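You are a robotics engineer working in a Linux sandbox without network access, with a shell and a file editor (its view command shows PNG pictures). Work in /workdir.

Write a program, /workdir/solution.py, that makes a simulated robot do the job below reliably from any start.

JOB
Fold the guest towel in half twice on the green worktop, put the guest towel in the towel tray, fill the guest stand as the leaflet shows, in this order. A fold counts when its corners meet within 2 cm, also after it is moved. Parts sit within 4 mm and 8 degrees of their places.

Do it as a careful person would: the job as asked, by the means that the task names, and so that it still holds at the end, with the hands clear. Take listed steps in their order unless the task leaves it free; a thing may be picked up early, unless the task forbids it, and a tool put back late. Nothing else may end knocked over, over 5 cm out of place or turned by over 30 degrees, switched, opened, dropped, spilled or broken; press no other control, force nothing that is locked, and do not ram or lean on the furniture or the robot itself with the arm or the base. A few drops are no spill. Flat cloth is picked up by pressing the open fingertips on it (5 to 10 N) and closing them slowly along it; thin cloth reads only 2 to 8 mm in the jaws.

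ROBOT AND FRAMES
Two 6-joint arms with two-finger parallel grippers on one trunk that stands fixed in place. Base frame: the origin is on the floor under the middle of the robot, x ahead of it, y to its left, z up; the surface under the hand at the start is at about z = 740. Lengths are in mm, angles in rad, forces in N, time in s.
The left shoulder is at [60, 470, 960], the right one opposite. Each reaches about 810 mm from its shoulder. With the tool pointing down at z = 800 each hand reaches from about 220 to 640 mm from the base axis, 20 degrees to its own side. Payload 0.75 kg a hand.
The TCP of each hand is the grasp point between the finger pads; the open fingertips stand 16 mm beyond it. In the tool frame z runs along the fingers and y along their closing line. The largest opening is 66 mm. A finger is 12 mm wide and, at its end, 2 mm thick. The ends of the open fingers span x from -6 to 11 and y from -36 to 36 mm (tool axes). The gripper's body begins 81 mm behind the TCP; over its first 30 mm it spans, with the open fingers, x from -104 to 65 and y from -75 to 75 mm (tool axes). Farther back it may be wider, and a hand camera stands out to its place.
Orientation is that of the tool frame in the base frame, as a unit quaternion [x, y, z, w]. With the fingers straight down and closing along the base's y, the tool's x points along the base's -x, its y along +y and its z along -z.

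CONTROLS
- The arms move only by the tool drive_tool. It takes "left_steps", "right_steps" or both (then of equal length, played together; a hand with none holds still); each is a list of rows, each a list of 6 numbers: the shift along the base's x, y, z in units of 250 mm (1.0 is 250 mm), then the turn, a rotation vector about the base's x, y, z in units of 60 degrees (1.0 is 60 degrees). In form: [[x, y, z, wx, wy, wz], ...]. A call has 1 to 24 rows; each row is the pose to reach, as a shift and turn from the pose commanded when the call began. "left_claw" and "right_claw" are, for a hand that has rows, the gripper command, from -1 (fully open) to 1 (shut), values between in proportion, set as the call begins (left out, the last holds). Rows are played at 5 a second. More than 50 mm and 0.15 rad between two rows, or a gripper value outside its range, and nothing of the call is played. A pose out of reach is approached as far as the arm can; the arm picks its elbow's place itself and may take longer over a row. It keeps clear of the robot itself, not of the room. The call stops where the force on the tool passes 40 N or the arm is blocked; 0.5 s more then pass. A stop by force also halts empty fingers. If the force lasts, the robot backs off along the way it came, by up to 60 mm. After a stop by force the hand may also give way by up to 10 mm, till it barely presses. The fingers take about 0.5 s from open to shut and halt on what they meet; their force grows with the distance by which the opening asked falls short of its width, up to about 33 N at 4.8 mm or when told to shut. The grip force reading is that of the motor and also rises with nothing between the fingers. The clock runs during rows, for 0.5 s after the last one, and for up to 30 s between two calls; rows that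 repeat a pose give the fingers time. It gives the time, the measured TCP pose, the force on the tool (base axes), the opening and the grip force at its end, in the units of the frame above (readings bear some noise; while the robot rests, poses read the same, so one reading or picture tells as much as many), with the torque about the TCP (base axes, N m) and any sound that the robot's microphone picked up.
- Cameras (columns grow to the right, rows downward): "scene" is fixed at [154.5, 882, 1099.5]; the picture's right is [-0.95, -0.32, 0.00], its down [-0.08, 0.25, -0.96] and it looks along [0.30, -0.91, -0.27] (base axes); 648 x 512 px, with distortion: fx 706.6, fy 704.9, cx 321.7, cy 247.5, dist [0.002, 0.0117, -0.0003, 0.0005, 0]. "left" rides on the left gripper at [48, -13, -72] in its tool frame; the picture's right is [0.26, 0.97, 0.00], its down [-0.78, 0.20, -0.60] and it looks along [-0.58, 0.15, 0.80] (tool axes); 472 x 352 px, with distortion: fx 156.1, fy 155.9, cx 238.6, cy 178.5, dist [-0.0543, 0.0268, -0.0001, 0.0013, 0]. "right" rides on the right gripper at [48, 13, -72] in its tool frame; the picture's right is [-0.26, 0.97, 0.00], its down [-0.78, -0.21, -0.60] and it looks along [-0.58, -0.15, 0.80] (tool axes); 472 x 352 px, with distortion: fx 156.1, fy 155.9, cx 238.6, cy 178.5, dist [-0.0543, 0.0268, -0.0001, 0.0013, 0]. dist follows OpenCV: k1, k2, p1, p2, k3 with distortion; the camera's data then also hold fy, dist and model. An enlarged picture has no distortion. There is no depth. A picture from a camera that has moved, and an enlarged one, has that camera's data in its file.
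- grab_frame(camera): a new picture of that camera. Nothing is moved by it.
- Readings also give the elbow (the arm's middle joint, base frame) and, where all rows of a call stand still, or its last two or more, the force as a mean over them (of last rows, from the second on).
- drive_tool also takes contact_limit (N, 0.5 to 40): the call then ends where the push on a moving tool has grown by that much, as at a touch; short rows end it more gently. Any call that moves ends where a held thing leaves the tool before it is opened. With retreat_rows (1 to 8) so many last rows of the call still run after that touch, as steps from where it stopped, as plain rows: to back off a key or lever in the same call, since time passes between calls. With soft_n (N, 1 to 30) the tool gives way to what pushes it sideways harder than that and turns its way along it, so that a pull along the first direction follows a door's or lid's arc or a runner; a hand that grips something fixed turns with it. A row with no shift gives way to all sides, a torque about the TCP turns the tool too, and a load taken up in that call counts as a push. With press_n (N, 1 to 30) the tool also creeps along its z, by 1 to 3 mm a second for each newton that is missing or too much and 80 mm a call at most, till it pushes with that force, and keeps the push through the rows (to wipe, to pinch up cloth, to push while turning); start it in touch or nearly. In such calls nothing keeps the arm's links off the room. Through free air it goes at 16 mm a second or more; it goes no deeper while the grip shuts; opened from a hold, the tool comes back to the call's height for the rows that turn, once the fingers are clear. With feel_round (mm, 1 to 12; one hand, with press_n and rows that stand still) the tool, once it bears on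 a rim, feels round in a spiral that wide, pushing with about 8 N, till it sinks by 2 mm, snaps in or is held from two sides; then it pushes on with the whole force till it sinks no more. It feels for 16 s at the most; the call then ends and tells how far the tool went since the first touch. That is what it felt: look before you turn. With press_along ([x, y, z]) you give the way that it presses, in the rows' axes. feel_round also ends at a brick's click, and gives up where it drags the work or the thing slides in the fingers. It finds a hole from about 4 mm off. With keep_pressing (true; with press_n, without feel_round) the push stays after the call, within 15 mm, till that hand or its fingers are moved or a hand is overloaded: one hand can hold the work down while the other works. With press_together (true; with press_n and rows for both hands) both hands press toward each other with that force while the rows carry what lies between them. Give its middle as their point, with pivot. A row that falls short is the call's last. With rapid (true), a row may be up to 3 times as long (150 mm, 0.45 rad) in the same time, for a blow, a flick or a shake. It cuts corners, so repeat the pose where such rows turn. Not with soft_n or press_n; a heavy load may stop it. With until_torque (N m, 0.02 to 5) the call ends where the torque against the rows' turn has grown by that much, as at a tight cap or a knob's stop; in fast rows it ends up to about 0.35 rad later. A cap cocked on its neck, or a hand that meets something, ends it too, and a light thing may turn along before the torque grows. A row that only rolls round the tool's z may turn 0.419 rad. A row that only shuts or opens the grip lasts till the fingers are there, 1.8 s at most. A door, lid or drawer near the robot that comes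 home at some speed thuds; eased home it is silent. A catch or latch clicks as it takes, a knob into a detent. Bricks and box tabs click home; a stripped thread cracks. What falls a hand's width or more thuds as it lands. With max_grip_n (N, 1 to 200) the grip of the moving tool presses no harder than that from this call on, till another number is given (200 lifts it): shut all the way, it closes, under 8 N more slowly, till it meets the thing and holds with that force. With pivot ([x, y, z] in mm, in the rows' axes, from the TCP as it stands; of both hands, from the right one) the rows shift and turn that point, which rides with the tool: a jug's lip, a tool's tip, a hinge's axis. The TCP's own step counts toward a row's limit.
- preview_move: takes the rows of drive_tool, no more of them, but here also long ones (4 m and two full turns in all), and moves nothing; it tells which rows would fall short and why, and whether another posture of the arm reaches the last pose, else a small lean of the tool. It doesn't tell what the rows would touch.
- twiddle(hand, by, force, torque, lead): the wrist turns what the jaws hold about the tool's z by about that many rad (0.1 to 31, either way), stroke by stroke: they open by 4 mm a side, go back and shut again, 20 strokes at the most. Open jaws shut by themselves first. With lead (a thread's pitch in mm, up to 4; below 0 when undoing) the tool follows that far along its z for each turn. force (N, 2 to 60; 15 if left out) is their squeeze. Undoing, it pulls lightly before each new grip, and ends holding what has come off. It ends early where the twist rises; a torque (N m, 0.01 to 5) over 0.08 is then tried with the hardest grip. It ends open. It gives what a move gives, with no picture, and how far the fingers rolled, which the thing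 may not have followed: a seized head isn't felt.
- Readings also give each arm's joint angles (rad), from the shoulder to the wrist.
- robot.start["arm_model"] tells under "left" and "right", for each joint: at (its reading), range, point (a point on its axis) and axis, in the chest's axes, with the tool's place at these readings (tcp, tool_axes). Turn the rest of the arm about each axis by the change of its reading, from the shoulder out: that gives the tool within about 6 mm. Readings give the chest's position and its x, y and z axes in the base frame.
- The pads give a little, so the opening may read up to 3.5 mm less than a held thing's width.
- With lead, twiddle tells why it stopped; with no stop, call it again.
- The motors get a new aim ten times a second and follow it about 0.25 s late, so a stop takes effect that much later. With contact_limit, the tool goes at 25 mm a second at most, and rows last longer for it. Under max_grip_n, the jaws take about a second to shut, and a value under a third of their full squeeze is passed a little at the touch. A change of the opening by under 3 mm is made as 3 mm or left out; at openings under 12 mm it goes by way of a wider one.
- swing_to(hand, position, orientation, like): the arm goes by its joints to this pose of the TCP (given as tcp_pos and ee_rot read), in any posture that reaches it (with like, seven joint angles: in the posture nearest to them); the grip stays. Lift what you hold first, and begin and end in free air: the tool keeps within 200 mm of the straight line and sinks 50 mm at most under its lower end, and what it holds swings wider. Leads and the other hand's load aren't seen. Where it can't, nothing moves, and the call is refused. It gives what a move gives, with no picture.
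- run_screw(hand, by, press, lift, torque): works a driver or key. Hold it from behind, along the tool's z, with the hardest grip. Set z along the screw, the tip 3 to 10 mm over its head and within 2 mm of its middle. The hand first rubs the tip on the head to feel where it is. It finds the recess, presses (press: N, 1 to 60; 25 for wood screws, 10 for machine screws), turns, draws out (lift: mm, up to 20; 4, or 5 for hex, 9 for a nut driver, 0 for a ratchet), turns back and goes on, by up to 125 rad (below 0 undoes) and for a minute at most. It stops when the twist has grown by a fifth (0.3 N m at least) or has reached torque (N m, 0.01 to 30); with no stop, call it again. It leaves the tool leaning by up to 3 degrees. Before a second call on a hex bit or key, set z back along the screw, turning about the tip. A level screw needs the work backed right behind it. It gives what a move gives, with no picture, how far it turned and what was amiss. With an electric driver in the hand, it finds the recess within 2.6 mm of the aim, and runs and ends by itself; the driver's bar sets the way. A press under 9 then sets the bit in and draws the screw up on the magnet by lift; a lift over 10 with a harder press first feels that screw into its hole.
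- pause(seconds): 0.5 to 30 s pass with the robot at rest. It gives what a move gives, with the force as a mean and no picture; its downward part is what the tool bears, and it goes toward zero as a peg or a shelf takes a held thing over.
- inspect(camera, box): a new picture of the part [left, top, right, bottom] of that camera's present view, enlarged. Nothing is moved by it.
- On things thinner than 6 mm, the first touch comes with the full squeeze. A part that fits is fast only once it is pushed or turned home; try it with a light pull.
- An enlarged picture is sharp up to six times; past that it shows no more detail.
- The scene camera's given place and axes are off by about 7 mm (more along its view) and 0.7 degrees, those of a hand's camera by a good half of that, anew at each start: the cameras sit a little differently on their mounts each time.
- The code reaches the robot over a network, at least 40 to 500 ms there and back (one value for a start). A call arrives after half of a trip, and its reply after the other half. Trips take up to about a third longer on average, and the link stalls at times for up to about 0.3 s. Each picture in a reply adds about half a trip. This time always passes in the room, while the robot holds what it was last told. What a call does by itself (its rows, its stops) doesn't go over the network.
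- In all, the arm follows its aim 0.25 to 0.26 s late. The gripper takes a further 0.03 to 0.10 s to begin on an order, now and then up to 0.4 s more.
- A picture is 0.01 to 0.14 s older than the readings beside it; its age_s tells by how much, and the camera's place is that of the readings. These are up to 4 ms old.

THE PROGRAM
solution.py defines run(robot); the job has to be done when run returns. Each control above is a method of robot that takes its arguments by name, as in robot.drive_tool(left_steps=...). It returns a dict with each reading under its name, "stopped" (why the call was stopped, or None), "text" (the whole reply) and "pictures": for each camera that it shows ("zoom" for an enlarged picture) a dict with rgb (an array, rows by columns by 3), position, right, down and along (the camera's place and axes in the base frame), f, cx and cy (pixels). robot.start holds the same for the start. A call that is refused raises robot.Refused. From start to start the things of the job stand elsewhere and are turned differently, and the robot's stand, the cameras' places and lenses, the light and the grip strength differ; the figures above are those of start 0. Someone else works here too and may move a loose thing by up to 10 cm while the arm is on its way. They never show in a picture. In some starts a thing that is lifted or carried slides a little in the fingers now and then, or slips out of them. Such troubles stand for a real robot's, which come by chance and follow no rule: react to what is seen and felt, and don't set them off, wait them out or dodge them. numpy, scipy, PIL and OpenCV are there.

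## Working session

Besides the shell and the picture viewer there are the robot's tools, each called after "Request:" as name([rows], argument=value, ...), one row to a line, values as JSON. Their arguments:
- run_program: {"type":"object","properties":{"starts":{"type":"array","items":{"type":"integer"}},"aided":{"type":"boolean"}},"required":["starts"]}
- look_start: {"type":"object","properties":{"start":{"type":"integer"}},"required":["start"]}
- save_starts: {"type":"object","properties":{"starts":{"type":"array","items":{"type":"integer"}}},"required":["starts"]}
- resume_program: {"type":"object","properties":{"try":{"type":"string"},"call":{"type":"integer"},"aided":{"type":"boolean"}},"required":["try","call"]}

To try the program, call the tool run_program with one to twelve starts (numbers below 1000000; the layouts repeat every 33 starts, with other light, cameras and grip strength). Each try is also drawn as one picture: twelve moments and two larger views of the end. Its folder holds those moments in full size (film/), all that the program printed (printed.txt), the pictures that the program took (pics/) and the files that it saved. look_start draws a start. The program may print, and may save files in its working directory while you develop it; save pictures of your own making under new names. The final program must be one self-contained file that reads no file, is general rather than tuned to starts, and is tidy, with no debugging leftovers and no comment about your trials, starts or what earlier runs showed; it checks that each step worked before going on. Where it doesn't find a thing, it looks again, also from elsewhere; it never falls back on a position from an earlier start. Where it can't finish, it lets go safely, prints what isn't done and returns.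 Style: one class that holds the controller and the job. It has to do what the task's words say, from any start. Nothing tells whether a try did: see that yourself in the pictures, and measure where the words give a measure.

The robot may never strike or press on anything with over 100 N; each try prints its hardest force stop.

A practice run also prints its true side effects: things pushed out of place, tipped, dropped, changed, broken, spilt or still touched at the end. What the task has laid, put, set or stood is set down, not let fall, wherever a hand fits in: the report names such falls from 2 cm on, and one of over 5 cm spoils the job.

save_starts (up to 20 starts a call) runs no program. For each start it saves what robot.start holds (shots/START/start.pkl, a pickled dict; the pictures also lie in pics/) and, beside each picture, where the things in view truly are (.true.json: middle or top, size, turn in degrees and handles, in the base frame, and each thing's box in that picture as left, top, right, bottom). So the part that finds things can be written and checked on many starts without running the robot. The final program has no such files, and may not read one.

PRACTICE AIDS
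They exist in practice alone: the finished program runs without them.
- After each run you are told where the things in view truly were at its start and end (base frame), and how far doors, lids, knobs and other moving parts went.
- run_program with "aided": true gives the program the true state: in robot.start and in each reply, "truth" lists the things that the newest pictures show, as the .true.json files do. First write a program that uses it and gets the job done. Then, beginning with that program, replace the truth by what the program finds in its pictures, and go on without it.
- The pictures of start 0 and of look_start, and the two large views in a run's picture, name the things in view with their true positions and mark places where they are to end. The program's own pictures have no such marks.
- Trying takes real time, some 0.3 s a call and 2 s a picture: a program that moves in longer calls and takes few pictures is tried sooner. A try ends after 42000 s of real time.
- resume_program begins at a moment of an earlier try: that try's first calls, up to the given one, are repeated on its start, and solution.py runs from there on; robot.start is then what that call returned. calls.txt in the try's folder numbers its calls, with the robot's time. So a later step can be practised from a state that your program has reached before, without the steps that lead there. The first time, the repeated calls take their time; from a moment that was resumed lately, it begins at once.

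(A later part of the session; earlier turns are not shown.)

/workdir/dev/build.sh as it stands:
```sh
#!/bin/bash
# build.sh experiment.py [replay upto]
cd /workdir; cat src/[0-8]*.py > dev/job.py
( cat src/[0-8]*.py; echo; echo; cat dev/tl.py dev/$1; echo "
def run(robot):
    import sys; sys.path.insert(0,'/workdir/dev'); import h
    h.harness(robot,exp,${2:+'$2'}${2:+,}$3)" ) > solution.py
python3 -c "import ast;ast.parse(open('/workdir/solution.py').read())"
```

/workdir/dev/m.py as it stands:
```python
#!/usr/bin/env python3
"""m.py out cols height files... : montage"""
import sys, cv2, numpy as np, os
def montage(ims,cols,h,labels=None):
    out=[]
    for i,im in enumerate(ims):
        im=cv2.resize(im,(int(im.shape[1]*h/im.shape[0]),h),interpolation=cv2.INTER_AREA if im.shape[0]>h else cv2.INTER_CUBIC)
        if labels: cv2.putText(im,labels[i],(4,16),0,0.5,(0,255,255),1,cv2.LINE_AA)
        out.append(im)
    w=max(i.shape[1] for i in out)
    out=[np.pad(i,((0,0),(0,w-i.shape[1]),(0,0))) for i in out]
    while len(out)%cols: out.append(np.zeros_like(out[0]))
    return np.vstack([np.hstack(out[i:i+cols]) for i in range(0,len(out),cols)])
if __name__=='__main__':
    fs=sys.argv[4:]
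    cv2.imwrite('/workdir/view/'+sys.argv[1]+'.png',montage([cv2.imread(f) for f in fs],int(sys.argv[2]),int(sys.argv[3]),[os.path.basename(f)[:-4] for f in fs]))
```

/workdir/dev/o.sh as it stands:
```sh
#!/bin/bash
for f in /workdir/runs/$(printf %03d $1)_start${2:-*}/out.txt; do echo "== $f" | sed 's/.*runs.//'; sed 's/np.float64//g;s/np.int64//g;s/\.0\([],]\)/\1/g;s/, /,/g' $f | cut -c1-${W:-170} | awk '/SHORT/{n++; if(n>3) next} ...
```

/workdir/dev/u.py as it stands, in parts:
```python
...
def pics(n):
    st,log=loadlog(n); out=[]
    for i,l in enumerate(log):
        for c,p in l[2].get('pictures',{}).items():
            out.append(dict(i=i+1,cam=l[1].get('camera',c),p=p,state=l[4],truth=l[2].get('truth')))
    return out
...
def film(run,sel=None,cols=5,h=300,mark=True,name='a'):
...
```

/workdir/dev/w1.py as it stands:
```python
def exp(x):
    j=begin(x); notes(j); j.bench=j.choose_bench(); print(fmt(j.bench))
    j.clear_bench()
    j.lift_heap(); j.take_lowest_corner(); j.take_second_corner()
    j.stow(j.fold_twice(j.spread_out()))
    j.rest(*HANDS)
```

```bash
cd /workdir; cat src/30_survey.py src/50_parts.py
```

```text
    # ------------------------------------------------------------------ looking round

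    def calibrate_fingers(self):
        first = [self.develop(camera, picture) for camera, picture in self.robot.start["pictures"].items()]
        for attempt in range(3):
            sightings = {hand: [] for hand in HANDS}
            for opening in (OPEN, 16):
                if abs(self.width("left") - opening) > 3:
                    self.stay(HANDS, 2, grip=opening)
                for hand in HANDS:
                    x, y = next(view.centre for view in first if view.camera == hand)
                    sightings[hand].append((self.picture(hand, (x - 82, y - 68, x + 76, y + 50)), self.width(hand)))
            if all([self.find_mount(hand, sightings[hand]) for hand in HANDS]):
                return
            self.follow({hand: [(self.pose(hand)[0] + [35, 0, 10], None)] for hand in HANDS}, hold=2)

    def look_from(self, left, right):
        self.travel({hand: (np.array(pos, float), tool_axes(*angles)) for hand, (pos, *angles) in zip(HANDS, (left, right))},
                    grip={hand: OPEN for hand in HANDS if hand not in self.held})
        return [self.look(hand, THINGS) for hand in HANDS]

    def viewpoint(self, hand, point, height, yaw=None):
        """A pose from which the hand's camera has a point on the worktop well in view."""
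        yaw = self.outward(hand, point) if yaw is None else yaw
        for tilt in np.arange(-0.3, 0.9, 0.04):
            pos = at(point, TABLE + height) - heading(yaw) * ((height + 70) * np.tan(tilt + 0.25) - 48)
            if (tilt > 0 or pos[0] < 270) and self.reaches(hand, pos, tool_axes(yaw, tilt)):
                break
        return pos, tool_axes(yaw, tilt)

    def survey(self):
        """Looks over the worktop from several sides, which also calibrates the arms."""
        self.rest(*HANDS)
        views = [self.look(camera, THINGS) for camera in ("scene", *HANDS)]
        for stations in SURVEY:
            views += self.look_from(*stations)
        for stations in FURTHER_LOOKS:
            if not all(thing.known for thing in self.things.values()):
                views += self.look_from(*stations)
        if not self.things["stand"].known:
            raise Trouble("the stand isn't to be seen")
        self.map_ground(views)

    def search(self, thing):
        for stations in SURVEY[::-1] + FURTHER_LOOKS:
            if not thing.known:
                self.look_from(*stations)
        if not thing.known:
            raise Trouble(f"the {thing.name} isn't to be seen")

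    def map_ground(self, views):
        """Maps the worktop, and the heights of what has no model: the towel and the leaning leaflet."""
        green, orange = np.zeros((2, *MAP_SHAPE), bool)
        for view in views:
            above = self.from_above(self.aim(view))
            near = length(MAP_POINTS - view.pos[:2]) < 2.6 * (view.pos[2] - TABLE)
            green |= ndimage.binary_opening(near & (above == LABEL["green"]), np.ones((5, 5)))
            orange |= near & (above == LABEL["orange"])
        towel = largest(ndimage.binary_opening(orange & ~green, np.ones((7, 7))))
        bare = largest(green | grow(towel | self.footprints(), 6))
        worktop = paint(MAP_SHAPE, [np.argwhere(bare)[:, ::-1]])
        stand = self.place_of(self.things["stand"])[0]
        behind = (MAP_POINTS[..., 0] > stand[0]) & (np.abs(MAP_POINTS[..., 1] - stand[1]) < 400)
        leaflet = np.maximum.accumulate(ndimage.binary_opening(behind & ~bare, np.ones((12, 25))), axis=0)
        self.ground = Bag(margin=ndimage.distance_transform_edt(np.pad(worktop & ~leaflet, 1))[1:-1, 1:-1] * CELL,
                          towel=towel, green=green,
                          leaflet=ndimage.maximum_filter(np.cumsum(leaflet, 0) * 2 * CELL, (13, 15)).clip(0, 270))

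    def footprints(self):
        return paint(MAP_SHAPE, [to_cells(self.place_of(thing)[0] + thing.pieces[0] @ self.place_of(thing)[1].T)[:, ::-1]
                                 for thing in self.things.values() if thing.known])

    def clearance(self, points, skip=()):
        """How far these points are from the things, the leaflet and the towel."""
        cells = tuple(np.moveaxis(np.clip(to_cells(points).astype(int), 0, np.array(MAP_SHAPE) - 1), -1, 0))
        relief = np.maximum(self.ground.leaflet[cells], 0 if "towel" in skip else 55 * self.ground.towel[cells])
        gaps = np.where(relief > 0, 0.5 * (points[..., 2] - TABLE - relief), 999.0)
        for thing in self.things.values():
            if thing.known and thing.name not in skip:
                pos, rot = self.place_of(thing)
                local = np.abs((points - pos) @ rot)
                if thing.turns:
                    beyond = local - thing.size
                else:
                    beyond = np.stack([length(local[..., :2]), local[..., 2]], -1) - thing.size[1:]
                gaps = np.minimum(gaps, length(np.maximum(beyond, 0)) + np.minimum(beyond.max(-1), 0))
        return gaps

    def hand_clearance(self, pos, rot, opening, skip=()):
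        points = pos[..., None, :] + hand_shape(opening) @ np.swapaxes(rot, -1, -2)
        return np.minimum(self.clearance(points, skip).min(-1), points[..., FINGER_POINTS:, 2].min(-1) - TABLE - 4)

    # ------------------------------------------------------------------ planning the parts' moves

    def place_now(self, thing):
        support = next(iter(self.held), thing.seat[0] if thing.base > TABLE else None)
        return Bag(pos=self.place_of(thing)[0], yaw=self.estimate[thing.slots[2]], on=support)

    def seat_of(self, thing):
        support = self.things[thing.seat[0]]
        pos, rot = self.place_of(support)
        if support.turns and rot[0, 1] < 0:
            rot = rot @ turn(UP * np.pi)
        return Bag(pos=pos + rot @ thing.seat[1:], yaw=bearing(rot[:, 0]), on=support.name)

    @staticmethod
    def holding_pose(thing, pos, yaw, tilt):
        rot = tool_axes(yaw, tilt)
        return pos + UP * thing.pinch[0] + (thing.pinch[1] - TIP) * rot[:, 2], rot

    def grips(self, hand, thing, place, side, opening, tilts):
        """For each tilt, the merit and the yaw of the best way to hold the thing at this place."""
        outward = self.outward(hand, place.pos)
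        turns = np.arange(-1.8, 1.81, 0.2)
        if thing.turns:
            turns = wrap(place.yaw + np.pi / 2 * (side + np.array([-1, 1])) - outward)
        poses = [[self.holding_pose(thing, place.pos, outward + yaw, tilt) for yaw in turns] for tilt in tilts]
        pos, rot = (np.array([[pose[k] for pose in row] for row in poses]) for k in (0, 1))
        able = (np.abs(turns) < 2.2) & self.reaches(hand, pos, rot) & self.reaches(hand, pos + 70 * UP, rot)
        able &= self.wrist_bend(hand, pos, rot) > 0.2
        merit = np.full(able.shape, -np.inf)
        if able.any():
            gap = self.hand_clearance(pos[able], rot[able], opening, (thing.name, place.on))
            merit[able] = np.where(gap > 0, 12 * (1 - np.exp(-np.maximum(gap, 0) / 7)), gap - 20)
        end_on = (tilts < 0.2) * (thing.glossy and place.on is not None)
        merit -= 1.2 * np.abs(turns) ** 1.5 + (5 * np.abs(tilts - 0.35) + 12 * end_on)[:, None]
        return merit.max(1), outward + turns[merit.argmax(1)]

    def plan_move(self, thing, start, goal):
        """The best way for one hand to take the thing from one place to another. A merit under -10 rules it out."""
        best, held = Bag(merit=-np.inf), self.held.get(start.on)
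        tilts = np.array([held.tilt + held.slip[3]]) if held else TILTS
        for hand in [start.on] if held else HANDS:
            if max(length(place.pos - self.arms[hand].shoulder) for place in (start, goal)) > 760:
                continue
            for side in [held.side] if held else range(1 + thing.turns):
                width = 2 * thing.size[side]
                leaving, end_yaws = taking, yaws = self.grips(hand, thing, goal, side, min(width + 10, OPEN), tilts)
                if not held:
                    taking, yaws = self.grips(hand, thing, start, side, min(width + 20, OPEN), tilts)
                merit = np.minimum(taking, leaving) + 0.1 * (taking + leaving) - 2 * side
                k = merit.argmax()
                if merit[k] > best.merit:
                    best = Bag(merit=merit[k], hand=hand, width=width, tilt=tilts[k], yaw=yaws[k], end_yaw=end_yaws[k],
                               side=side, start=start, goal=goal)
        return best

    def plan_detour(self, thing, allowed=None):
        """A move to a free spot, if it can be, one from which the thing gets to its seat in one more move."""
        start, seat = self.place_now(thing), self.seat_of(thing)
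        if seat.on != "stand":
            vessel = self.seat_of(self.things[seat.on])
            seat.pos = vessel.pos + thing.seat[1:]
        spots = np.dstack([MAP_POINTS, np.full(MAP_SHAPE, TABLE + 8)])[::8, ::8]
        room = np.minimum(self.clearance(spots, [thing.name]), self.ground.margin[::8, ::8] + 15)
        room = np.minimum(room, ndimage.distance_transform_edt(~self.ground.towel[::8, ::8]) * 8 * CELL) - thing.size[1]
        near = {hand: length(spots[..., :2] - self.arms[hand].shoulder[:2]) for hand in HANDS}
        takers = [hand for hand in HANDS if length((start.pos - self.arms[hand].shoulder)[:2]) < 715]
        usable = (room > 22) & (self.ground.margin[::8, ::8] > 45) & (length(spots - start.pos) > 40)
        usable &= np.any([(near[hand] < 670) & (near[hand] > 210) for hand in takers], 0) & (length(spots[..., :2]) > 250)
        if allowed is not None:
            usable &= allowed(spots, thing)
        cost = (0.5 * np.abs(np.minimum(room, 75) - 42) + 0.01 * length(spots - start.pos) + 40 * (near["left"] > 660)
                + 0.15 * np.maximum(np.minimum(*near.values()) - 580, 0) + 0.6 * np.maximum(40 - room, 0))
        cost[~usable] = np.inf
        best = Bag(merit=-np.inf, worth=-np.inf)
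        for _ in range(14):
            if not np.isfinite(cost.min()) or best.worth > 5 - 0.2 * cost.min():
                break
            index = np.unravel_index(cost.argmin(), cost.shape)
            spot = Bag(pos=at(spots[index], TABLE), yaw=seat.yaw, on=None)
            plan = self.plan_move(thing, start, spot)
            if plan.merit > -10:
                onward = self.plan_move(thing, spot, seat).merit
                plan.worth = min(plan.merit, max(onward, -8 if allowed else -30)) - 0.2 * cost.min()
                best = max(best, plan, key=lambda option: option.worth)
            cost[length(spots - spots[index]) < 45] = np.inf
        return best

    # ------------------------------------------------------------------ moving the parts

    def find_again(self, hand, thing):
        """Looks at the thing from here, and from higher up if it has gone. Returns how far it lay from its place."""
        before = self.place_of(thing)[0]
        view = self.look(hand, THINGS)
        if thing.name not in view.seen and not self.shows(view, thing):
            thing.known = False
            self.travel({hand: self.viewpoint(hand, before, 220)})
            self.look(hand, THINGS)
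            raise Trouble(f"the {thing.name} wasn't where it had been")
        return length(self.place_of(thing)[0] - before)

    def pick(self, thing, plan):
        hand, opening = plan.hand, min(plan.width + 20, OPEN)

        def pose(lift):
            place = self.place_now(thing)
            yaw = plan.yaw + thing.turns * wrap(place.yaw - plan.start.yaw, np.pi)
            return self.holding_pose(thing, place.pos + UP * lift, yaw, plan.tilt)

        self.rest(*[other for other in HANDS if other != hand])
        self.travel({hand: pose(TABLE + 115 - thing.base - thing.pinch[0])}, grip={hand: opening}, max_grip_n=PART_GRIP)
        if plan.start.on is None and self.find_again(hand, thing) > 8:
            raise Trouble(f"the {thing.name} has been moved")
        above = thing.size[2] - thing.pinch[0] + thing.pinch[1] + 14
        self.follow({hand: [pose(above)]}, hold=2)
        if plan.start.on is None and self.find_again(hand, thing) > 6:
            raise Trouble(f"the {thing.name} has been moved")
        self.settle({hand: pose(above - 4)}, 2.5, 2)
        self.follow({hand: [pose(4)]}, pace=12, hold=1)
        self.settle({hand: pose(0)}, 1.0, 3)
        self.stay([hand], 5, grip=0)
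        if not -4.5 < self.width(hand) - plan.width < 3:
            raise Trouble(f"the fingers missed the {thing.name}")
        pos, rot = self.pose(hand)
        held = Bag(thing=thing, side=plan.side, tilt=np.arctan2(-rot[2, 0], -rot[2, 2]), yaw=np.pi / 2 * (1 - plan.side), slip=np.zeros(5), misses=0,
                   pinch=(self.place_of(thing)[0] + UP * thing.pinch[0] - pos) @ rot * [1, 0, 1], width=self.width(hand))
        held.pos, held.rot = self.held_pose(held, held.slip)
        self.held[hand] = held
        thing.known = thing.seated = False

    def carrying_pose(self, hand, place, yaw, lift):
        """The tool's pose that holds the part upright over a place, however it sits in the fingers."""
        held = self.held[hand]
        if held.thing.turns:
            yaw += wrap(place.yaw - held.yaw - yaw, np.pi)
        rot = tool_axes(yaw, held.tilt + held.slip[3])
        return place.pos + UP * lift - rot @ held.pos, rot

    def check_hold(self, hand):
        if abs(self.width(hand) - self.held[hand].width) > 8:
            raise Trouble(f"the {self.held[hand].thing.name} slipped out")

    def put(self, thing, plan):
        hand, seating, beyond = plan.hand, plan.goal.on is not None, thing.pinch[0]

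        def place():
            return self.seat_of(thing) if seating else plan.goal

        def pose(lift, aside=0.0):
            pos, rot = self.carrying_pose(hand, place(), plan.end_yaw, lift)
            return pos + aside, rot

        def lift_now():
            pos, rot = self.pose(hand)
            return (pos + rot @ self.held[hand].pos - place().pos)[2]

        self.travel({hand: pose(TABLE + 108 - plan.goal.pos[2])}, pace=35)
        self.check_hold(hand)
        if seating and self.find_again(hand, self.things["stand"]) > 12:
            raise Trouble("the stand has been moved")
        if not seating:
            self.look(hand, THINGS)
            if self.clearance(plan.goal.pos + 8 * UP) < thing.size[1] + 10:
                raise Trouble("the spot is no longer free")
        rim = self.things[plan.goal.on].size[2] - thing.seat[3] if seating else 0
        while self.held[hand].misses < len(ASIDE):
            aside = heading(plan.end_yaw + 2.4 * self.held[hand].misses) * ASIDE[self.held[hand].misses]
            self.follow({hand: [pose(rim + 14)]}, pace=20, hold=2)
            self.check_hold(hand)
            self.look(hand)
            if abs(self.held[hand].tilt + self.held[hand].slip[3] - plan.tilt) > 0.1:
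                raise Trouble(f"the {thing.name} has turned in the fingers")
            self.settle({hand: pose(rim + 6, aside)}, 1.5, 2, beyond)
            if seating:
                self.look(hand)
                self.settle({hand: pose(rim + 3, aside)}, 0.6, 4, beyond)
            self.follow({hand: [self.nudged(hand, *pose(max(rim - 7, 1), aside), beyond)]}, pace=3, hold=1)
            if not seating or lift_now() < rim - 3:
                self.stay([hand], 5 if seating else 3, press_n=5 if seating else 2, press_along=[0, 0, -1])
            print("   sunk", lift_now().round(1))  # DEBUG
            if not seating or lift_now() < 0.37 * rim:
                return self.release(hand, place())
            self.held[hand].misses += 1
        raise Trouble(f"the {thing.name} doesn't go into its place")

    def release(self, hand, place):
        """Lets go, and looks whether the part sits where it should."""
        held = self.held.pop(hand)
        thing, (pos, rot) = held.thing, self.pose(hand)
        self.assume(thing, Bag(pos=at(pos + rot @ held.pos, place.pos[2]), yaw=bearing(rot @ held.rot[:, 0])), 2.0)
        thing.seated = place.on is not None
        self.stay([hand], 3, grip=min(held.width + 12, OPEN))
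        self.move(hand, pos + UP * 10, at(pos, TABLE + 125), rot=rot, pace=20, hold=2)
        view = self.look(hand)
        if thing.seated and not self.sits(view, thing):
            self.follow({hand: [self.within_reach(hand, at(pos + 25 * rot[:, 0], TABLE + 160), rot)]}, hold=2)
            view = self.look(hand)
            if not self.sits(view, thing):
                self.unseat(view, thing)
                raise Trouble(f"the {thing.name} doesn't sit in its place")

    def sits(self, view, thing):
        seen_at = self.place_of(thing)[0]
        self.reseat()
        print("   put", thing.name in view.seen, (seen_at - self.place_of(thing)[0]).round(1))  # DEBUG
        there = thing.name in view.seen or thing.seat[0] == "stand" and self.shows(view, thing)
        return there and length(seen_at - self.place_of(thing)[0]) < 3.5

    def unseat(self, view, thing):
        """Notes that the part sits crooked on its place, or has gone from it."""
        seat = self.seat_of(thing)
        self.assume(thing, Bag(pos=seat.pos + 4 * UP, yaw=seat.yaw), 1.0)
        thing.seated = False
        if not self.shows(view, thing):
            thing.known, thing.base = False, TABLE

    def back_off(self):
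        """Takes the hands up after a mishap, with the part if it is still held."""
        for hand in HANDS:
            if hand in self.held and abs(self.width(hand) - self.held[hand].width) > 8:
                self.held.pop(hand).thing.base = TABLE
            pos, rot = self.pose(hand)
            if hand not in self.held and self.width(hand) < OPEN - 4:
                self.stay([hand], 3, grip=min(self.width(hand) + 12, OPEN))
            if pos[2] < TABLE + 120:
                self.follow({hand: [self.within_reach(hand, at(pos, TABLE + 140), rot)]}, pace=20)
        self.reseat()

    def bring(self, thing, done, choose):
        """Moves a part by the plans that `choose` gives until `done`, starting afresh after each mishap."""
        for _ in range(12):
            self.search(self.things["stand"])
            if not self.held:
                self.search(thing)
                if done():
                    return
            plan = choose()
            if plan.merit < -10:
                raise Trouble(f"there is no way to move the {thing.name}")
            print("PLAN", self.state["clock"], thing.name, plan.hand, round(plan.merit, 1), plan.tilt.round(2), plan.goal.on)  # DEBUG
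            try:
                if not self.held:
                    self.pick(thing, plan)
                self.put(thing, plan)
                thing.moves += 1
            except Trouble as trouble:
                print("Trying again:", trouble)
                self.back_off()
        raise Trouble(f"the {thing.name} doesn't get to its place")

    def seat_part(self, thing):
        def choose():
            plan = self.plan_move(thing, self.place_now(thing), self.seat_of(thing))
            if any(held.misses == len(ASIDE) for held in self.held.values()):
                return self.plan_detour(thing)
            if plan.merit < (-10 if thing.moves or self.held else 0):
                detour = self.plan_detour(thing)
                return detour if detour.worth > plan.merit - 3 else plan
            return plan

        thing.moves = 0
        self.bring(thing, lambda: thing.seated, choose)
```

```bash
cd /workdir/dev; ./build.sh w1.py; cat u.py | head -40
```

```text
import pickle, numpy as np, cv2, glob, json, sys
from scipy.spatial.transform import Rotation as Rot
from m import montage
np.set_printoptions(suppress=True,precision=2,linewidth=200)
def rundir(n):
    a,_,b=str(n).partition('_')
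    return glob.glob(f'/workdir/runs/{int(a):03d}_start{b or chr(42)}')[0]
from h import unstrip, rundir
np.set_printoptions(precision=2)
def loadlog(n):
    st,log=pickle.load(open(rundir(n)+'/log.pkl','rb')); return unstrip(st),[(l[0],l[1],unstrip(l[2]),l[3],l[4]) for l in log]
def pics(n):
    st,log=loadlog(n); out=[]
    for i,l in enumerate(log):
        for c,p in l[2].get('pictures',{}).items():
            out.append(dict(i=i+1,cam=l[1].get('camera',c),p=p,state=l[4],truth=l[2].get('truth')))
    return out
def truth0(s):
    T={}
    for c in ['scene','left','right']:
        for t in json.load(open(f'/workdir/shots/{s%33}/pics/000_{c}.true.json'))['things']:
            T.setdefault(t['name'],{}).update(t)
    return T
def proj(p,P,R=None,c=None):
    if R is None: R=np.array([p['right'],p['down'],p['along']]); c=p['position']
    q=(np.atleast_2d(P)-c)@R.T; z=np.maximum(q[:,2],1); x=q[:,0]/z; y=q[:,1]/z
    if 'dist' in p:
        k1,k2,p1,p2,k3=p['dist']; r=np.minimum(x*x+y*y,6); f=1+k1*r+k2*r*r+k3*r**3
        x,y=x*f+2*p1*x*y+p2*(r+2*x*x),y*f+p1*(r+2*y*y)+2*p2*x*y
    return np.c_[p['f']*x+p['cx'],p.get('fy',p['f'])*y+p['cy']]
def circ(c,r,z,n=40):
    a=np.linspace(0,2*np.pi,n); return np.c_[c[0]+r*np.cos(a),c[1]+r*np.sin(a),np.full(n,z)]
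def rect(c,sz,yaw,z,n=8):
    a=np.radians(yaw); M=np.array([[np.cos(a),np.sin(a)],[-np.sin(a),np.cos(a)]])
    k=np.array([[1,1],[1,-1],[-1,-1],[-1,1],[1,1]])*np.array(sz[:2])/2
    k=np.vstack([np.linspace(k[i],k[i+1],n) for i in range(4)])
    return np.c_[k@M+np.array(c[:2]),np.full(len(k),z)]
def wires(T):
    W=[]
    for n,t in T.items():
```

Request:
run_program(starts=[14,1,6,9], aided=true)

```text
start 14: the program ran to its end; ended at 348 s after 236 calls; force stops 0; side effects: none; picture: runs/031_start14/film.png
truly, at the start (base frame, mm): guest towel middle [505.0, -153.0, 764.0], its own corners [[419.0, -134.0, 743.0], [492.0, -215.0, 743.0], [624.0, -237.0, 743.0], [432.0, -121.0, 789.0]], 23% lying open; green worktop top [624.0, -47.0, 740.0], turned -94.0 degrees; towel tray top [473.0, -384.0, 744.0], turned -85.0 degrees; cotton pot middle [448.0, 397.0, 761.0], turned 57.0 degrees; guest tumbler middle [327.0, 248.0, 776.0], turned 176.0 degrees; wrapped guest soap middle [587.0, 59.0, 754.0], turned -108.0 degrees; blue miniature middle [494.0, 144.0, 777.0], turned -106.0 degrees; yellow miniature middle [327.0, 153.0, 777.0], turned -177.0 degrees; red miniature middle [327.0, 425.0, 777.0], turned 93.0 degrees; purple miniature middle [408.0, 302.0, 777.0], turned 169.0 degrees; pot lid middle [420.0, 128.0, 747.0], turned -172.0 degrees; tumbler cover middle [427.0, 223.0, 747.0], turned -85.0 degrees; guest stand middle [587.0, 301.0, 751.0], turned -94.0 degrees; towel tray middle [473.0, -384.0, 752.0], turned -85.0 degrees
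truly, at the end (base frame, mm): guest towel middle [494.0, -36.0, 753.0], its own corners [[593.0, -85.0, 768.0], [597.0, -72.0, 743.0], [597.0, -85.0, 749.0], [615.0, -65.0, 752.0]], 28% lying open; green worktop top [624.0, -47.0, 740.0], turned -94.0 degrees; towel tray top [473.0, -384.0, 744.0], turned -85.0 degrees; cotton pot middle [448.0, 397.0, 761.0], turned 57.0 degrees; guest tumbler middle [327.0, 248.0, 776.0], turned 176.0 degrees; wrapped guest soap middle [624.0, 536.0, 754.0], turned -94.0 degrees; blue miniature middle [640.0, 457.0, 777.0], turned -70.0 degrees; yellow miniature middle [335.0, 329.0, 777.0], turned -166.0 degrees; red miniature middle [327.0, 425.0, 777.0], turned 93.0 degrees; purple miniature middle [408.0, 302.0, 777.0], turned 169.0 degrees; pot lid middle [335.0, 155.0, 747.0], turned -161.0 degrees; tumbler cover middle [427.0, 223.0, 747.0], turned -85.0 degrees; towel tray middle [473.0, -384.0, 752.0], turned -85.0 degrees; guest stand middle [587.0, 301.0, 751.0], turned -94.0 degrees; leaflet middle [867.0, 110.0, 873.0], turned -100.0 degrees

start 1: the program ran to its end; ended at 220 s after 142 calls; force stops 0; side effects: guest towel is still touched; picture: runs/031_start1/film.png
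truly, at the start (base frame, mm): guest towel middle [458.0, -266.0, 763.0], its own corners [[376.0, -271.0, 743.0], [463.0, -329.0, 743.0], [599.0, -313.0, 743.0], [380.0, -273.0, 797.0]], 24% lying open; green worktop top [602.0, -197.0, 740.0], turned -90.0 degrees; towel tray top [534.0, -540.0, 744.0], turned -91.0 degrees; cotton pot middle [291.0, 298.0, 761.0], turned -70.0 degrees; guest tumbler middle [308.0, -33.0, 776.0], turned -122.0 degrees; wrapped guest soap middle [560.0, -25.0, 754.0], turned -31.0 degrees; blue miniature middle [360.0, 141.0, 777.0], turned -57.0 degrees; yellow miniature middle [426.0, 76.0, 777.0], turned -1.0 degrees; red miniature middle [284.0, 108.0, 777.0], turned 172.0 degrees; purple miniature middle [480.0, 13.0, 777.0], turned 89.0 degrees; pot lid middle [418.0, 236.0, 747.0], turned -158.0 degrees; tumbler cover middle [405.0, -82.0, 747.0], turned -1.0 degrees; guest stand middle [541.0, 148.0, 751.0], turned -90.0 degrees; towel tray middle [534.0, -540.0, 752.0], turned -91.0 degrees
truly, at the end (base frame, mm): guest towel middle [379.0, -104.0, 1196.0], its own corners [[332.0, -84.0, 969.0], [360.0, -155.0, 1051.0], [423.0, -130.0, 1408.0], [367.0, -139.0, 1212.0]], 10% lying open; green worktop top [602.0, -197.0, 740.0], turned -90.0 degrees; towel tray top [534.0, -540.0, 744.0], turned -91.0 degrees; guest tumbler middle [274.0, 189.0, 776.0], turned -111.0 degrees; wrapped guest soap middle [547.0, 348.0, 754.0], turned -90.0 degrees; blue miniature middle [360.0, 141.0, 777.0], turned -57.0 degrees; yellow miniature middle [337.0, 237.0, 777.0], turned 29.0 degrees; red miniature middle [284.0, 108.0, 777.0], turned 172.0 degrees; purple miniature middle [370.0, 302.0, 777.0], turned 130.0 degrees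; pot lid middle [418.0, 236.0, 747.0], turned -158.0 degrees; tumbler cover middle [450.0, 331.0, 747.0], turned -31.0 degrees; guest stand middle [541.0, 148.0, 751.0], turned -90.0 degrees

start 6: the program ran to its end; ended at 374 s after 260 calls; force stops 0; side effects: none; picture: runs/031_start6/film.png
truly, at the start (base frame, mm): guest towel middle [386.0, -187.0, 763.0], its own corners [[305.0, -191.0, 743.0], [393.0, -249.0, 743.0], [506.0, -259.0, 743.0], [315.0, -165.0, 785.0]], 24% lying open; green worktop top [534.0, -122.0, 740.0], turned -95.0 degrees; towel tray top [383.0, -409.0, 744.0], turned -82.0 degrees; cotton pot middle [502.0, 40.0, 761.0], turned -68.0 degrees; guest tumbler middle [389.0, 309.0, 776.0], turned -85.0 degrees; wrapped guest soap middle [476.0, -42.0, 754.0], turned 59.0 degrees; blue miniature middle [307.0, 241.0, 777.0], turned -141.0 degrees; yellow miniature middle [428.0, 447.0, 777.0], turned -37.0 degrees; red miniature middle [589.0, 52.0, 777.0], turned 141.0 degrees; purple miniature middle [383.0, 382.0, 777.0], turned -175.0 degrees; pot lid middle [350.0, 21.0, 747.0], turned -163.0 degrees; tumbler cover middle [297.0, 144.0, 747.0], turned 98.0 degrees; guest stand middle [506.0, 227.0, 751.0], turned -95.0 degrees
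truly, at the end (base frame, mm): guest towel middle [365.0, -400.0, 757.0], its own corners [[285.0, -482.0, 767.0], [279.0, -470.0, 747.0], [280.0, -475.0, 752.0], [292.0, -494.0, 755.0]], 27% lying open; green worktop top [534.0, -122.0, 740.0], turned -95.0 degrees; towel tray top [383.0, -409.0, 744.0], turned -82.0 degrees; cotton pot middle [310.0, 348.0, 761.0], turned -4.0 degrees; guest tumbler middle [389.0, 309.0, 776.0], turned -85.0 degrees; wrapped guest soap middle [615.0, 381.0, 754.0], turned 84.0 degrees; blue miniature middle [307.0, 241.0, 777.0], turned -141.0 degrees; yellow miniature middle [428.0, 447.0, 777.0], turned -37.0 degrees; red miniature middle [375.0, 222.0, 777.0], turned -127.0 degrees; purple miniature middle [383.0, 382.0, 777.0], turned -175.0 degrees; pot lid middle [501.0, 398.0, 747.0], turned -58.0 degrees; tumbler cover middle [297.0, 144.0, 747.0], turned 98.0 degrees; towel tray middle [383.0, -409.0, 752.0], turned -82.0 degrees; guest stand middle [506.0, 227.0, 751.0], turned -95.0 degrees

start 9: the program ran to its end; ended at 170 s after 116 calls; force stops 0; side effects: guest towel is still touched; picture: runs/031_start9/film.png
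truly, at the start (base frame, mm): guest towel middle [425.0, -11.0, 763.0], its own corners [[348.0, -53.0, 743.0], [455.0, -65.0, 743.0], [570.0, 9.0, 743.0], [355.0, -37.0, 795.0]], 23% lying open; green worktop top [599.0, 62.0, 740.0], turned -85.0 degrees; cotton pot middle [483.0, 235.0, 761.0], turned -11.0 degrees; guest tumbler middle [287.0, 378.0, 776.0], turned 170.0 degrees; wrapped guest soap middle [588.0, 115.0, 754.0], turned -43.0 degrees; blue miniature middle [361.0, 644.0, 777.0], turned -116.0 degrees; yellow miniature middle [417.0, 362.0, 777.0], turned 41.0 degrees; red miniature middle [298.0, 447.0, 777.0], turned -108.0 degrees; purple miniature middle [384.0, 115.0, 777.0], turned 126.0 degrees; pot lid middle [387.0, 234.0, 747.0], turned 164.0 degrees; tumbler cover middle [290.0, 261.0, 747.0], turned -11.0 degrees; guest stand middle [510.0, 401.0, 751.0], turned -85.0 degrees; leaflet middle [727.0, 257.0, 873.0], turned -84.0 degrees; towel tray middle [599.0, -330.0, 752.0], turned -94.0 degrees
truly, at the end (base frame, mm): guest towel middle [494.0, 34.0, 769.0], its own corners [[466.0, 238.0, 796.0], [374.0, 121.0, 746.0], [571.0, -183.0, 743.0], [435.0, -101.0, 745.0]], 35% lying open; towel tray top [599.0, -330.0, 744.0], turned -94.0 degrees; cotton pot middle [364.0, 489.0, 761.0], turned -21.0 degrees; guest tumbler middle [287.0, 378.0, 776.0], turned 170.0 degrees; wrapped guest soap middle [619.0, 551.0, 754.0], turned -85.0 degrees; blue miniature middle [361.0, 644.0, 777.0], turned -116.0 degrees; yellow miniature middle [417.0, 362.0, 777.0], turned 41.0 degrees; red miniature middle [298.0, 447.0, 777.0], turned -108.0 degrees; purple miniature middle [362.0, 409.0, 777.0], turned 173.0 degrees; pot lid middle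 [387.0, 234.0, 747.0], turned 164.0 degrees; tumbler cover middle [290.0, 261.0, 747.0], turned -11.0 degrees; guest stand middle [510.0, 401.0, 751.0], turned -85.0 degrees; leaflet middle [727.0, 257.0, 873.0], turned -84.0 degrees
```

```bash
cd /workdir/dev; W=200 N=70 ./o.sh 31
```

```text
031_start1/out.txt
{mid=[444,-140,740] way=0.7 mer=17 roo=23}
PLAN 20.3 tumbler left 14.3 0.33 None
   sunk 0.9
PLAN 51.5 yellow miniature left 12.3 0.33 None
   sunk -0.1
PLAN 79.5 purple miniature left 13.3 0.33 None
   sunk -0.6
PLAN 111.1 tumbler cover left 11.5 0.44 None
   sunk 0.7
PLAN 141.3 soap left 4.9 0.77 None
   sunk 0.2
120 t186 pressed [[1.6,1.1,8]]
124 t189 pinched  r3.6{2:[-13,-48,28]}
129 t203 tip [2.6,-24,13] 421
131 t206 tip [5.6,-7.7,1.8] 433
133 t208 tip [3,-7.6,0.64] 434
138 t212 took  l0{0:[27,10,-10]} r3.3{2:[-10,-49,14]}
140 t216 tip [4.9,-7.3,-0.1] 435
  SHORT 141 ['l(row 4: joint 4,6 at its end ; short by 18.0 mm and 0.017 rad)']
  SHORT 142 ['l(row 1: joint 4,6 at its end ; short by 43.0 mm and 0.035 rad)']
Traceback (most recent call last):
  File "/workdir/dev/h.py",line 52,in harness
    try: fn(x)
         ~~^^^
  File "solution.py",line 1757,in exp
    j.lift_heap(); j.take_lowest_corner(); j.take_second_corner()
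                   ~~~~~~~~~~~~~~~~~~~~^^
  File "solution.py",line 1524,in take_lowest_corner
    self.follow({"left": [pose(tip,back,aside,up)]},hold=4,grip={"left": OPEN})
    ~~~~~~~~~~~^^^^^^^^^^^^^^^^^^^^^^^^^^^^^^^^^^^^^^^^^^^^^^^^^^^^^^^^^^^^^^^^^^^^^
  File "solution.py",line 384,in follow
    raise Trouble(reply["stopped"] or "a pose is out of reach")
RuntimeError: a pose is out of reach
[142 t220 r441] end
031_start14/out.txt
{mid=[476,-36,740] way=0.6 mer=27 roo=44}
PLAN 19.4 yellow miniature left 12.6 0.22 None
   sunk -0.6
PLAN 51.2 blue miniature left 14.2 0.33 None
   sunk 0.8
PLAN 78.1 soap left 12.9 0.55 None
   sunk 0.9
PLAN 110.7 pot lid right 11.9 0.66 None
Trying again: the pot lid wasn't where it had been
PLAN 131.2 pot lid right 13.1 0.55 None
   sunk -0.1
116 t175 pressed [[3.8,1.9,14]]
120 t178 pinched  r2.8{2:[-0,-66,6]}
125 t191 tip [3.9,26,-1.8] 436
127 t194 tip [-1.9,10,-0.16] 434
129 t197 tip [-1.7,9.5,-1.1] 435
134 t201 took  l2.3{0:[20,4,25]} r2.5{2:[21,-58,-17]}
142 t218 crown [[261,2.1],[466,4.4],[132,6.8],[88,9.7],[358,10]] C[[123,189,68],[-107,108,3],[6,-268,3],[-73,-103,6]]
146 t225 pressed [[2.1,2.4,2.6]]
151 t229 pinched  l2.3{0:[19,-8,18]} r3.9{1:[37,0,29]}
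154 t238 edge  C[[-140,115,415],[-130,-133,393],[-130,-141,70],[-153,129,88]]
162 t251 dump [[[312,23],1.9],[[552,171],3.3],[[457,-211],3.8],[[660,-119],6],[[455,-213],2],[[310,25],3],[[698,-55],4.7]] C[[61,126,9],[72,-148,7],[-116,-138,4],[-102,139,5]]
166 t255 hover [[-103,143],[-117,-135]] C[[61,126,9],[72,-148,7],[-116,-138,4],[-102,139,5]]
171 t264 pressed [[1.4,-2.3,-2.4],[0.7,-0.8,2.2]]
176 t267 pinched  l3.9{3:[16,-3,7]} r3.7{2:[23,3,11]}
179 t274 hang  C[[-138,112,24],[-139,-165,32],[-142,-154,404],[-143,122,396]]
185 t284 back [[-91,151],[-89,-127]] C[[-92,147,3],[-87,-130,3],[-30,-141,66],[-28,137,69]]
189 t287 back [[-91,152],[-88,-128]] C[[-92,147,3],[-87,-130,3],[-54,-131,34],[-55,147,36]]
193 t289 end  C[[-92,147,3],[-87,-130,3],[-66,-129,18],[-68,147,17]]
199 t296 sheet {mid=[476,-25,740] way=0.6 siz=[200,289] fil=0.95} C[[-92,147,3],[-92,-131,3],[-91,-129,9],[-90,148,9]]
203 t303 hover [[107,153],[-92,150]] C[[-92,147,3],[-92,-131,3],[-91,-129,9],[-90,148,9]]
208 t311 pressed [[0.8,-0.3,-1.6],[0.7,-1.1,-1.1]]
213 t314 pinched  l8.7{} r8.7{0:[17,-0,6],3:[5,2,-8]}
217 t324 hang  C[[109,-92,273],[110,-90,19],[122,-99,34],[90,-71,292]]
222 t330 back [[75,98],[75,-97]] C[[-5,-100,66],[75,-93,3],[67,-104,9],[-4,-78,87]]
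226 t333 back [[72,97],[75,-96]] C[[32,-101,45],[75,-93,3],[67,-104,9],[29,-80,66]]
230 t336 end  C[[50,-100,29],[81,-92,3],[72,-102,13],[43,-79,50]]
236 t346 sheet {mid=[495,-26,740] way=0.6 siz=[160,197] fil=0.95} C[[68,-104,28],[79,-96,3],[71,-106,9],[97,-100,12]]
Traceback (most recent call last):
  File "/workdir/dev/h.py",line 52,in harness
    try: fn(x)
         ~~^^^
  File "solution.py",line 1758,in exp
    j.stow(j.fold_twice(j.spread_out()))
    ~~~~~~^^^^^^^^^^^^^^^^^^^^^^^^^^^^^^
  File "solution.py",line 1681,in stow
    pack = self.measure_fold(pack,(SHORT / 2,size))
  File "solution.py",line 1657,in measure_fold
    raise Trouble("the towel's corners don't meet")
RuntimeError: the towel's corners don't meet
[236 t346 r927] end
031_start6/out.txt
{mid=[428,-92,740] way=0.5 mer=19 roo=20}
PLAN 17.4 red miniature left 8.7 0.55 None
   sunk -2.0
PLAN 51.4 cotton pot left 13.1 0.33 None
   sunk -0.5
PLAN 81.4 soap left 12.9 0.55 None
   sunk -0.1
PLAN 108.7 pot lid left 11.6 0.33 None
   sunk -0.4
107 t151 pressed [[1.9,2.5,16]]
111 t158 pinched  r3.1{2:[2,-63,19]}
116 t171 tip [-3.4,33,1.8] 426
118 t173 tip [-2.8,14,4] 424
120 t176 tip [-2.8,18,2.2] 424
125 t183 took  l0{0:[14,-30,51]} r3.1{2:[5,-65,30]}
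127 t186 tip [2.9,-8.2,9.4] 420
129 t189 tip [10,-9.7,8.8] 421
131 t191 tip [5.2,-9.4,5.9] 422
136 t199 took  l4.1{0:[21,-2,16],1:[-32,-20,-51]} r3.1{2:[4,-63,37]}
144 t215 crown [[214,2.2],[348,2.7],[135,3.2]] C[[121,196,63],[-71,130,6],[40,-167,3],[-85,-83,5]]
148 t222 pressed [[0.4,1.2,2.9]]
153 t230 pinched  l4.1{0:[17,-1,11]} r5.4{1:[38,1,23]}
156 t238 edge  C[[-129,117,419],[-141,-129,396],[-137,-136,69],[-149,123,86]]
164 t250 dump [[[261,-36],1.8],[[404,-272],4.4],[[489,96],9],[[403,-273],2.1],[[259,-34],3],[[622,-136],12]] C[[69,135,27],[69,-129,12],[-108,-149,3],[-120,127,4]]
168 t254 hover [[-120,130],[-108,-148]] C[[69,135,27],[69,-129,12],[-108,-149,3],[-120,127,4]]
174 t262 pressed [[-1.6,-1.2,-1],[-1.8,0.2,0]]
179 t266 pinched  l3.7{3:[16,-1,8]} r3.7{2:[19,9,9]}
182 t272 hang  C[[-122,109,22],[-108,-166,37],[-148,-149,408],[-145,124,395]]
188 t281 back [[-95,151],[-87,-129]] C[[-96,147,6],[-86,-129,3],[-39,-138,68],[-25,138,66]]
192 t284 back [[-95,151],[-86,-130]] C[[-96,147,6],[-86,-129,3],[-56,-127,35],[-59,146,37]]
196 t285 end  C[[-96,147,6],[-86,-129,3],[-71,-128,17],[-72,146,23]]
202 t292 sheet {mid=[425,-74,740] way=0.54 siz=[202,300] fil=0.92} C[[-96,147,5],[-86,-129,3],[-89,-129,8],[-92,144,11]]
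206 t298 hover [[103,156],[-97,150]] C[[-96,147,5],[-86,-129,3],[-89,-129,8],[-92,144,11]]
210 t304 pressed [[0.7,-0.5,1.1],[0.4,1.1,-1.5]]
215 t307 pinched  l8.8{} r5.4{0:[17,1,9],3:[4,-3,-14]}
218 t315 hang  C[[105,-86,266],[111,-76,13],[116,-79,20],[100,-79,291]]
223 t321 back [[84,96],[81,-97]] C[[-10,-96,62],[70,-98,3],[74,-102,8],[-3,-88,86]]
227 t324 back [[80,96],[78,-97]] C[[38,-98,41],[70,-98,3],[74,-102,8],[47,-89,64]]
231 t325 end  C[[49,-98,25],[70,-98,3],[75,-102,9],[57,-90,49]]
237 t331 sheet {mid=[447,-82,740] way=0.48 siz=[155,199] fil=0.96} C[[80,-99,28],[70,-98,3],[75,-102,9],[94,-92,13]]
243 t346 pressed [[2.1,-0.1,0.7]]
247 t348 pinched  r11{0:[-54,3,-27],1:[-35,-30,2],2:[-43,-25,-8],3:[-67,-19,-9]}
249 t352 lift  C[[77,33,268],[59,-11,236],[69,-6,246],[96,9,247]]
252 t358 over  C[[-86,-363,263],[-125,-315,224],[-126,-324,231],[-115,-369,239]]
259 t372 stowed {mid=[372,-402,740] way=0.2 siz=[205,149] fil=0.95} [385,-411,740] C[[-313,-277,27],[-312,-263,7],[-314,-268,12],[-313,-290,15]]
[260 t374 r1098] end
031_start9/out.txt
{mid=[452,4,740] way=0.5 mer=25 roo=51}
PLAN 17.6 purple miniature left 12.3 0.22 None
   sunk -0.2
PLAN 47.7 cotton pot left 11.6 0.33 None
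   sunk 1.8
PLAN 77.0 soap left 9.4 0.33 None
   sunk -0.1
85 t119 pressed [[2.4,1.8,4.2]]
89 t123 pinched  r6.6{2:[-13,-27,40]}
94 t136 tip [4.1,16,22] 389
96 t139 tip [4.3,22,15] 396
98 t141 tip [4.9,22,13] 398
103 t149 took  l3.1{0:[34,0,21]} r6.3{2:[-15,-34,37]}
110 t164 crown [[164,2.5],[333,2.8],[421,7.3]] C[[127,201,56],[-9,141,6],[21,-220,3],[-60,-84,5]]
113 t166 crown [[334,2.2],[164,3.7],[409,5.1],[422,6.4]] C[[128,200,56],[-9,141,6],[21,-220,3],[-60,-84,5]]
116 t168 crown [[333,2.6],[164,3.1],[407,4.9]] C[[128,200,56],[-9,141,6],[21,-220,3],[-60,-84,5]]
Traceback (most recent call last):
  File "/workdir/dev/h.py",line 52,in harness
    try: fn(x)
         ~~^^^
  File "solution.py",line 1757,in exp
    j.lift_heap(); j.take_lowest_corner(); j.take_second_corner()
                                           ~~~~~~~~~~~~~~~~~~~~^^
  File "solution.py",line 1569,in take_second_corner
    raise Trouble("no second corner is to be had")
RuntimeError: no second corner is to be had
[116 t169 r427] end
```

```bash
cd /workdir/dev; sed -n 40,90p u.py; python3 -c "
from u import *
P=pics('31_6'); print([(p['i'],p['cam'][0]) for p in P if p['i']>105])
"
```

```text
    for n,t in T.items():
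        if n in('guest towel','leaflet'): continue
        if n=='green worktop': W.append(rect(t['top'],t['size'],t['yaw'],740,40)); continue
        if n=='towel tray':
            W.append(rect(t.get('top',t.get('centre')),[210,270],t['yaw'],765)); continue
        if n in('guest stand','wrapped guest soap'): W.append(rect(t['centre'],t['size'],t['yaw'],t['foot_top_z'][1]))
        else: W.append(circ(t['centre'],t['size'][0]/2,t['foot_top_z'][1]))
    return W
def draw(im,p,W,col=(255,0,255),R=None,c=None,s=1):
    for w in W: cv2.polylines(im,[np.round(np.clip((proj(p,w,R,c)+.5)*s-.5,-3000,3000)*8).astype(np.int32)],False,col,1,cv2.LINE_AA,3)
    return im
def show(ims,cols,h,labels=None,name='a'):
    cv2.imwrite(f'/workdir/view/{name}.png',montage([np.ascontiguousarray(i[...,::-1]) for i in ims],cols,h,labels))

def film(run,sel=None,cols=5,h=300,mark=True,name='a'):
    ims=[];lab=[]
    for r in ([run] if isinstance(run,(str,int)) else run):
      for k,q in enumerate(pics(r)):
        if sel is not None and not (sel(q) if callable(sel) else q['i'] in sel): continue
        im=q['p']['rgb'].copy(); t=[t for t in q['truth'] or [] if t['name']=='guest towel']
        if t and mark:
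            for k,uv in enumerate(proj(q['p'],np.array(t[0]['own_corners']))):
                if np.abs(uv).max()<2000: cv2.circle(im,tuple(uv.astype(int)),3,(0,255,255),1); cv2.putText(im,str(k),tuple(uv.astype(int)+4),0,0.6,(0,255,255),2)
        ims.append(im); lab.append(f"{r}:{q['i']}")
    show(ims,cols,h,lab,name)
[(110, 's'), (111, 'r'), (116, 'l'), (118, 'l'), (120, 'l'), (123, 's'), (124, 'l'), (125, 'r'), (127, 'l'), (129, 'l'), (131, 'l'), (134, 's'), (135, 'l'), (136, 'r'), (143, 'r'), (144, 's'), (151, 's'), (152, 'l'), (153, 'r'), (156, 's'), (162, 'l'), (163, 'r'), (164, 's'), (167, 'l'), (168, 'r'), (177, 's'), (178, 'l'), (179, 'r'), (182, 's'), (186, 'l'), (187, 'r'), (188, 's'), (190, 'l'), (191, 'r'), (192, 's'), (194, 's'), (195, 'l'), (196, 'r'), (200, 'l'), (201, 'r'), (202, 's'), (205, 'l'), (206, 'r'), (213, 's'), (214, 'l'), (215, 'r'), (218, 's'), (221, 'l'), (222, 'r'), (223, 's'), (225, 'l'), (226, 'r'), (227, 's'), (229, 's'), (230, 'l'), (231, 'r'), (235, 'l'), (236, 'r'), (237, 's'), (240, 'r'), (246, 's'), (247, 'r'), (249, 's'), (252, 's'), (258, 'r'), (259, 's')]
```

```bash
cd /workdir/dev; python3 -c "
from u import *
film('31_6',[110,120,123,124,135,143,156,164,182,188,202,213,218,223,227,229,230,231,235,236,237,249,258,259],6,250)
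"
```

```text
(no output)
```

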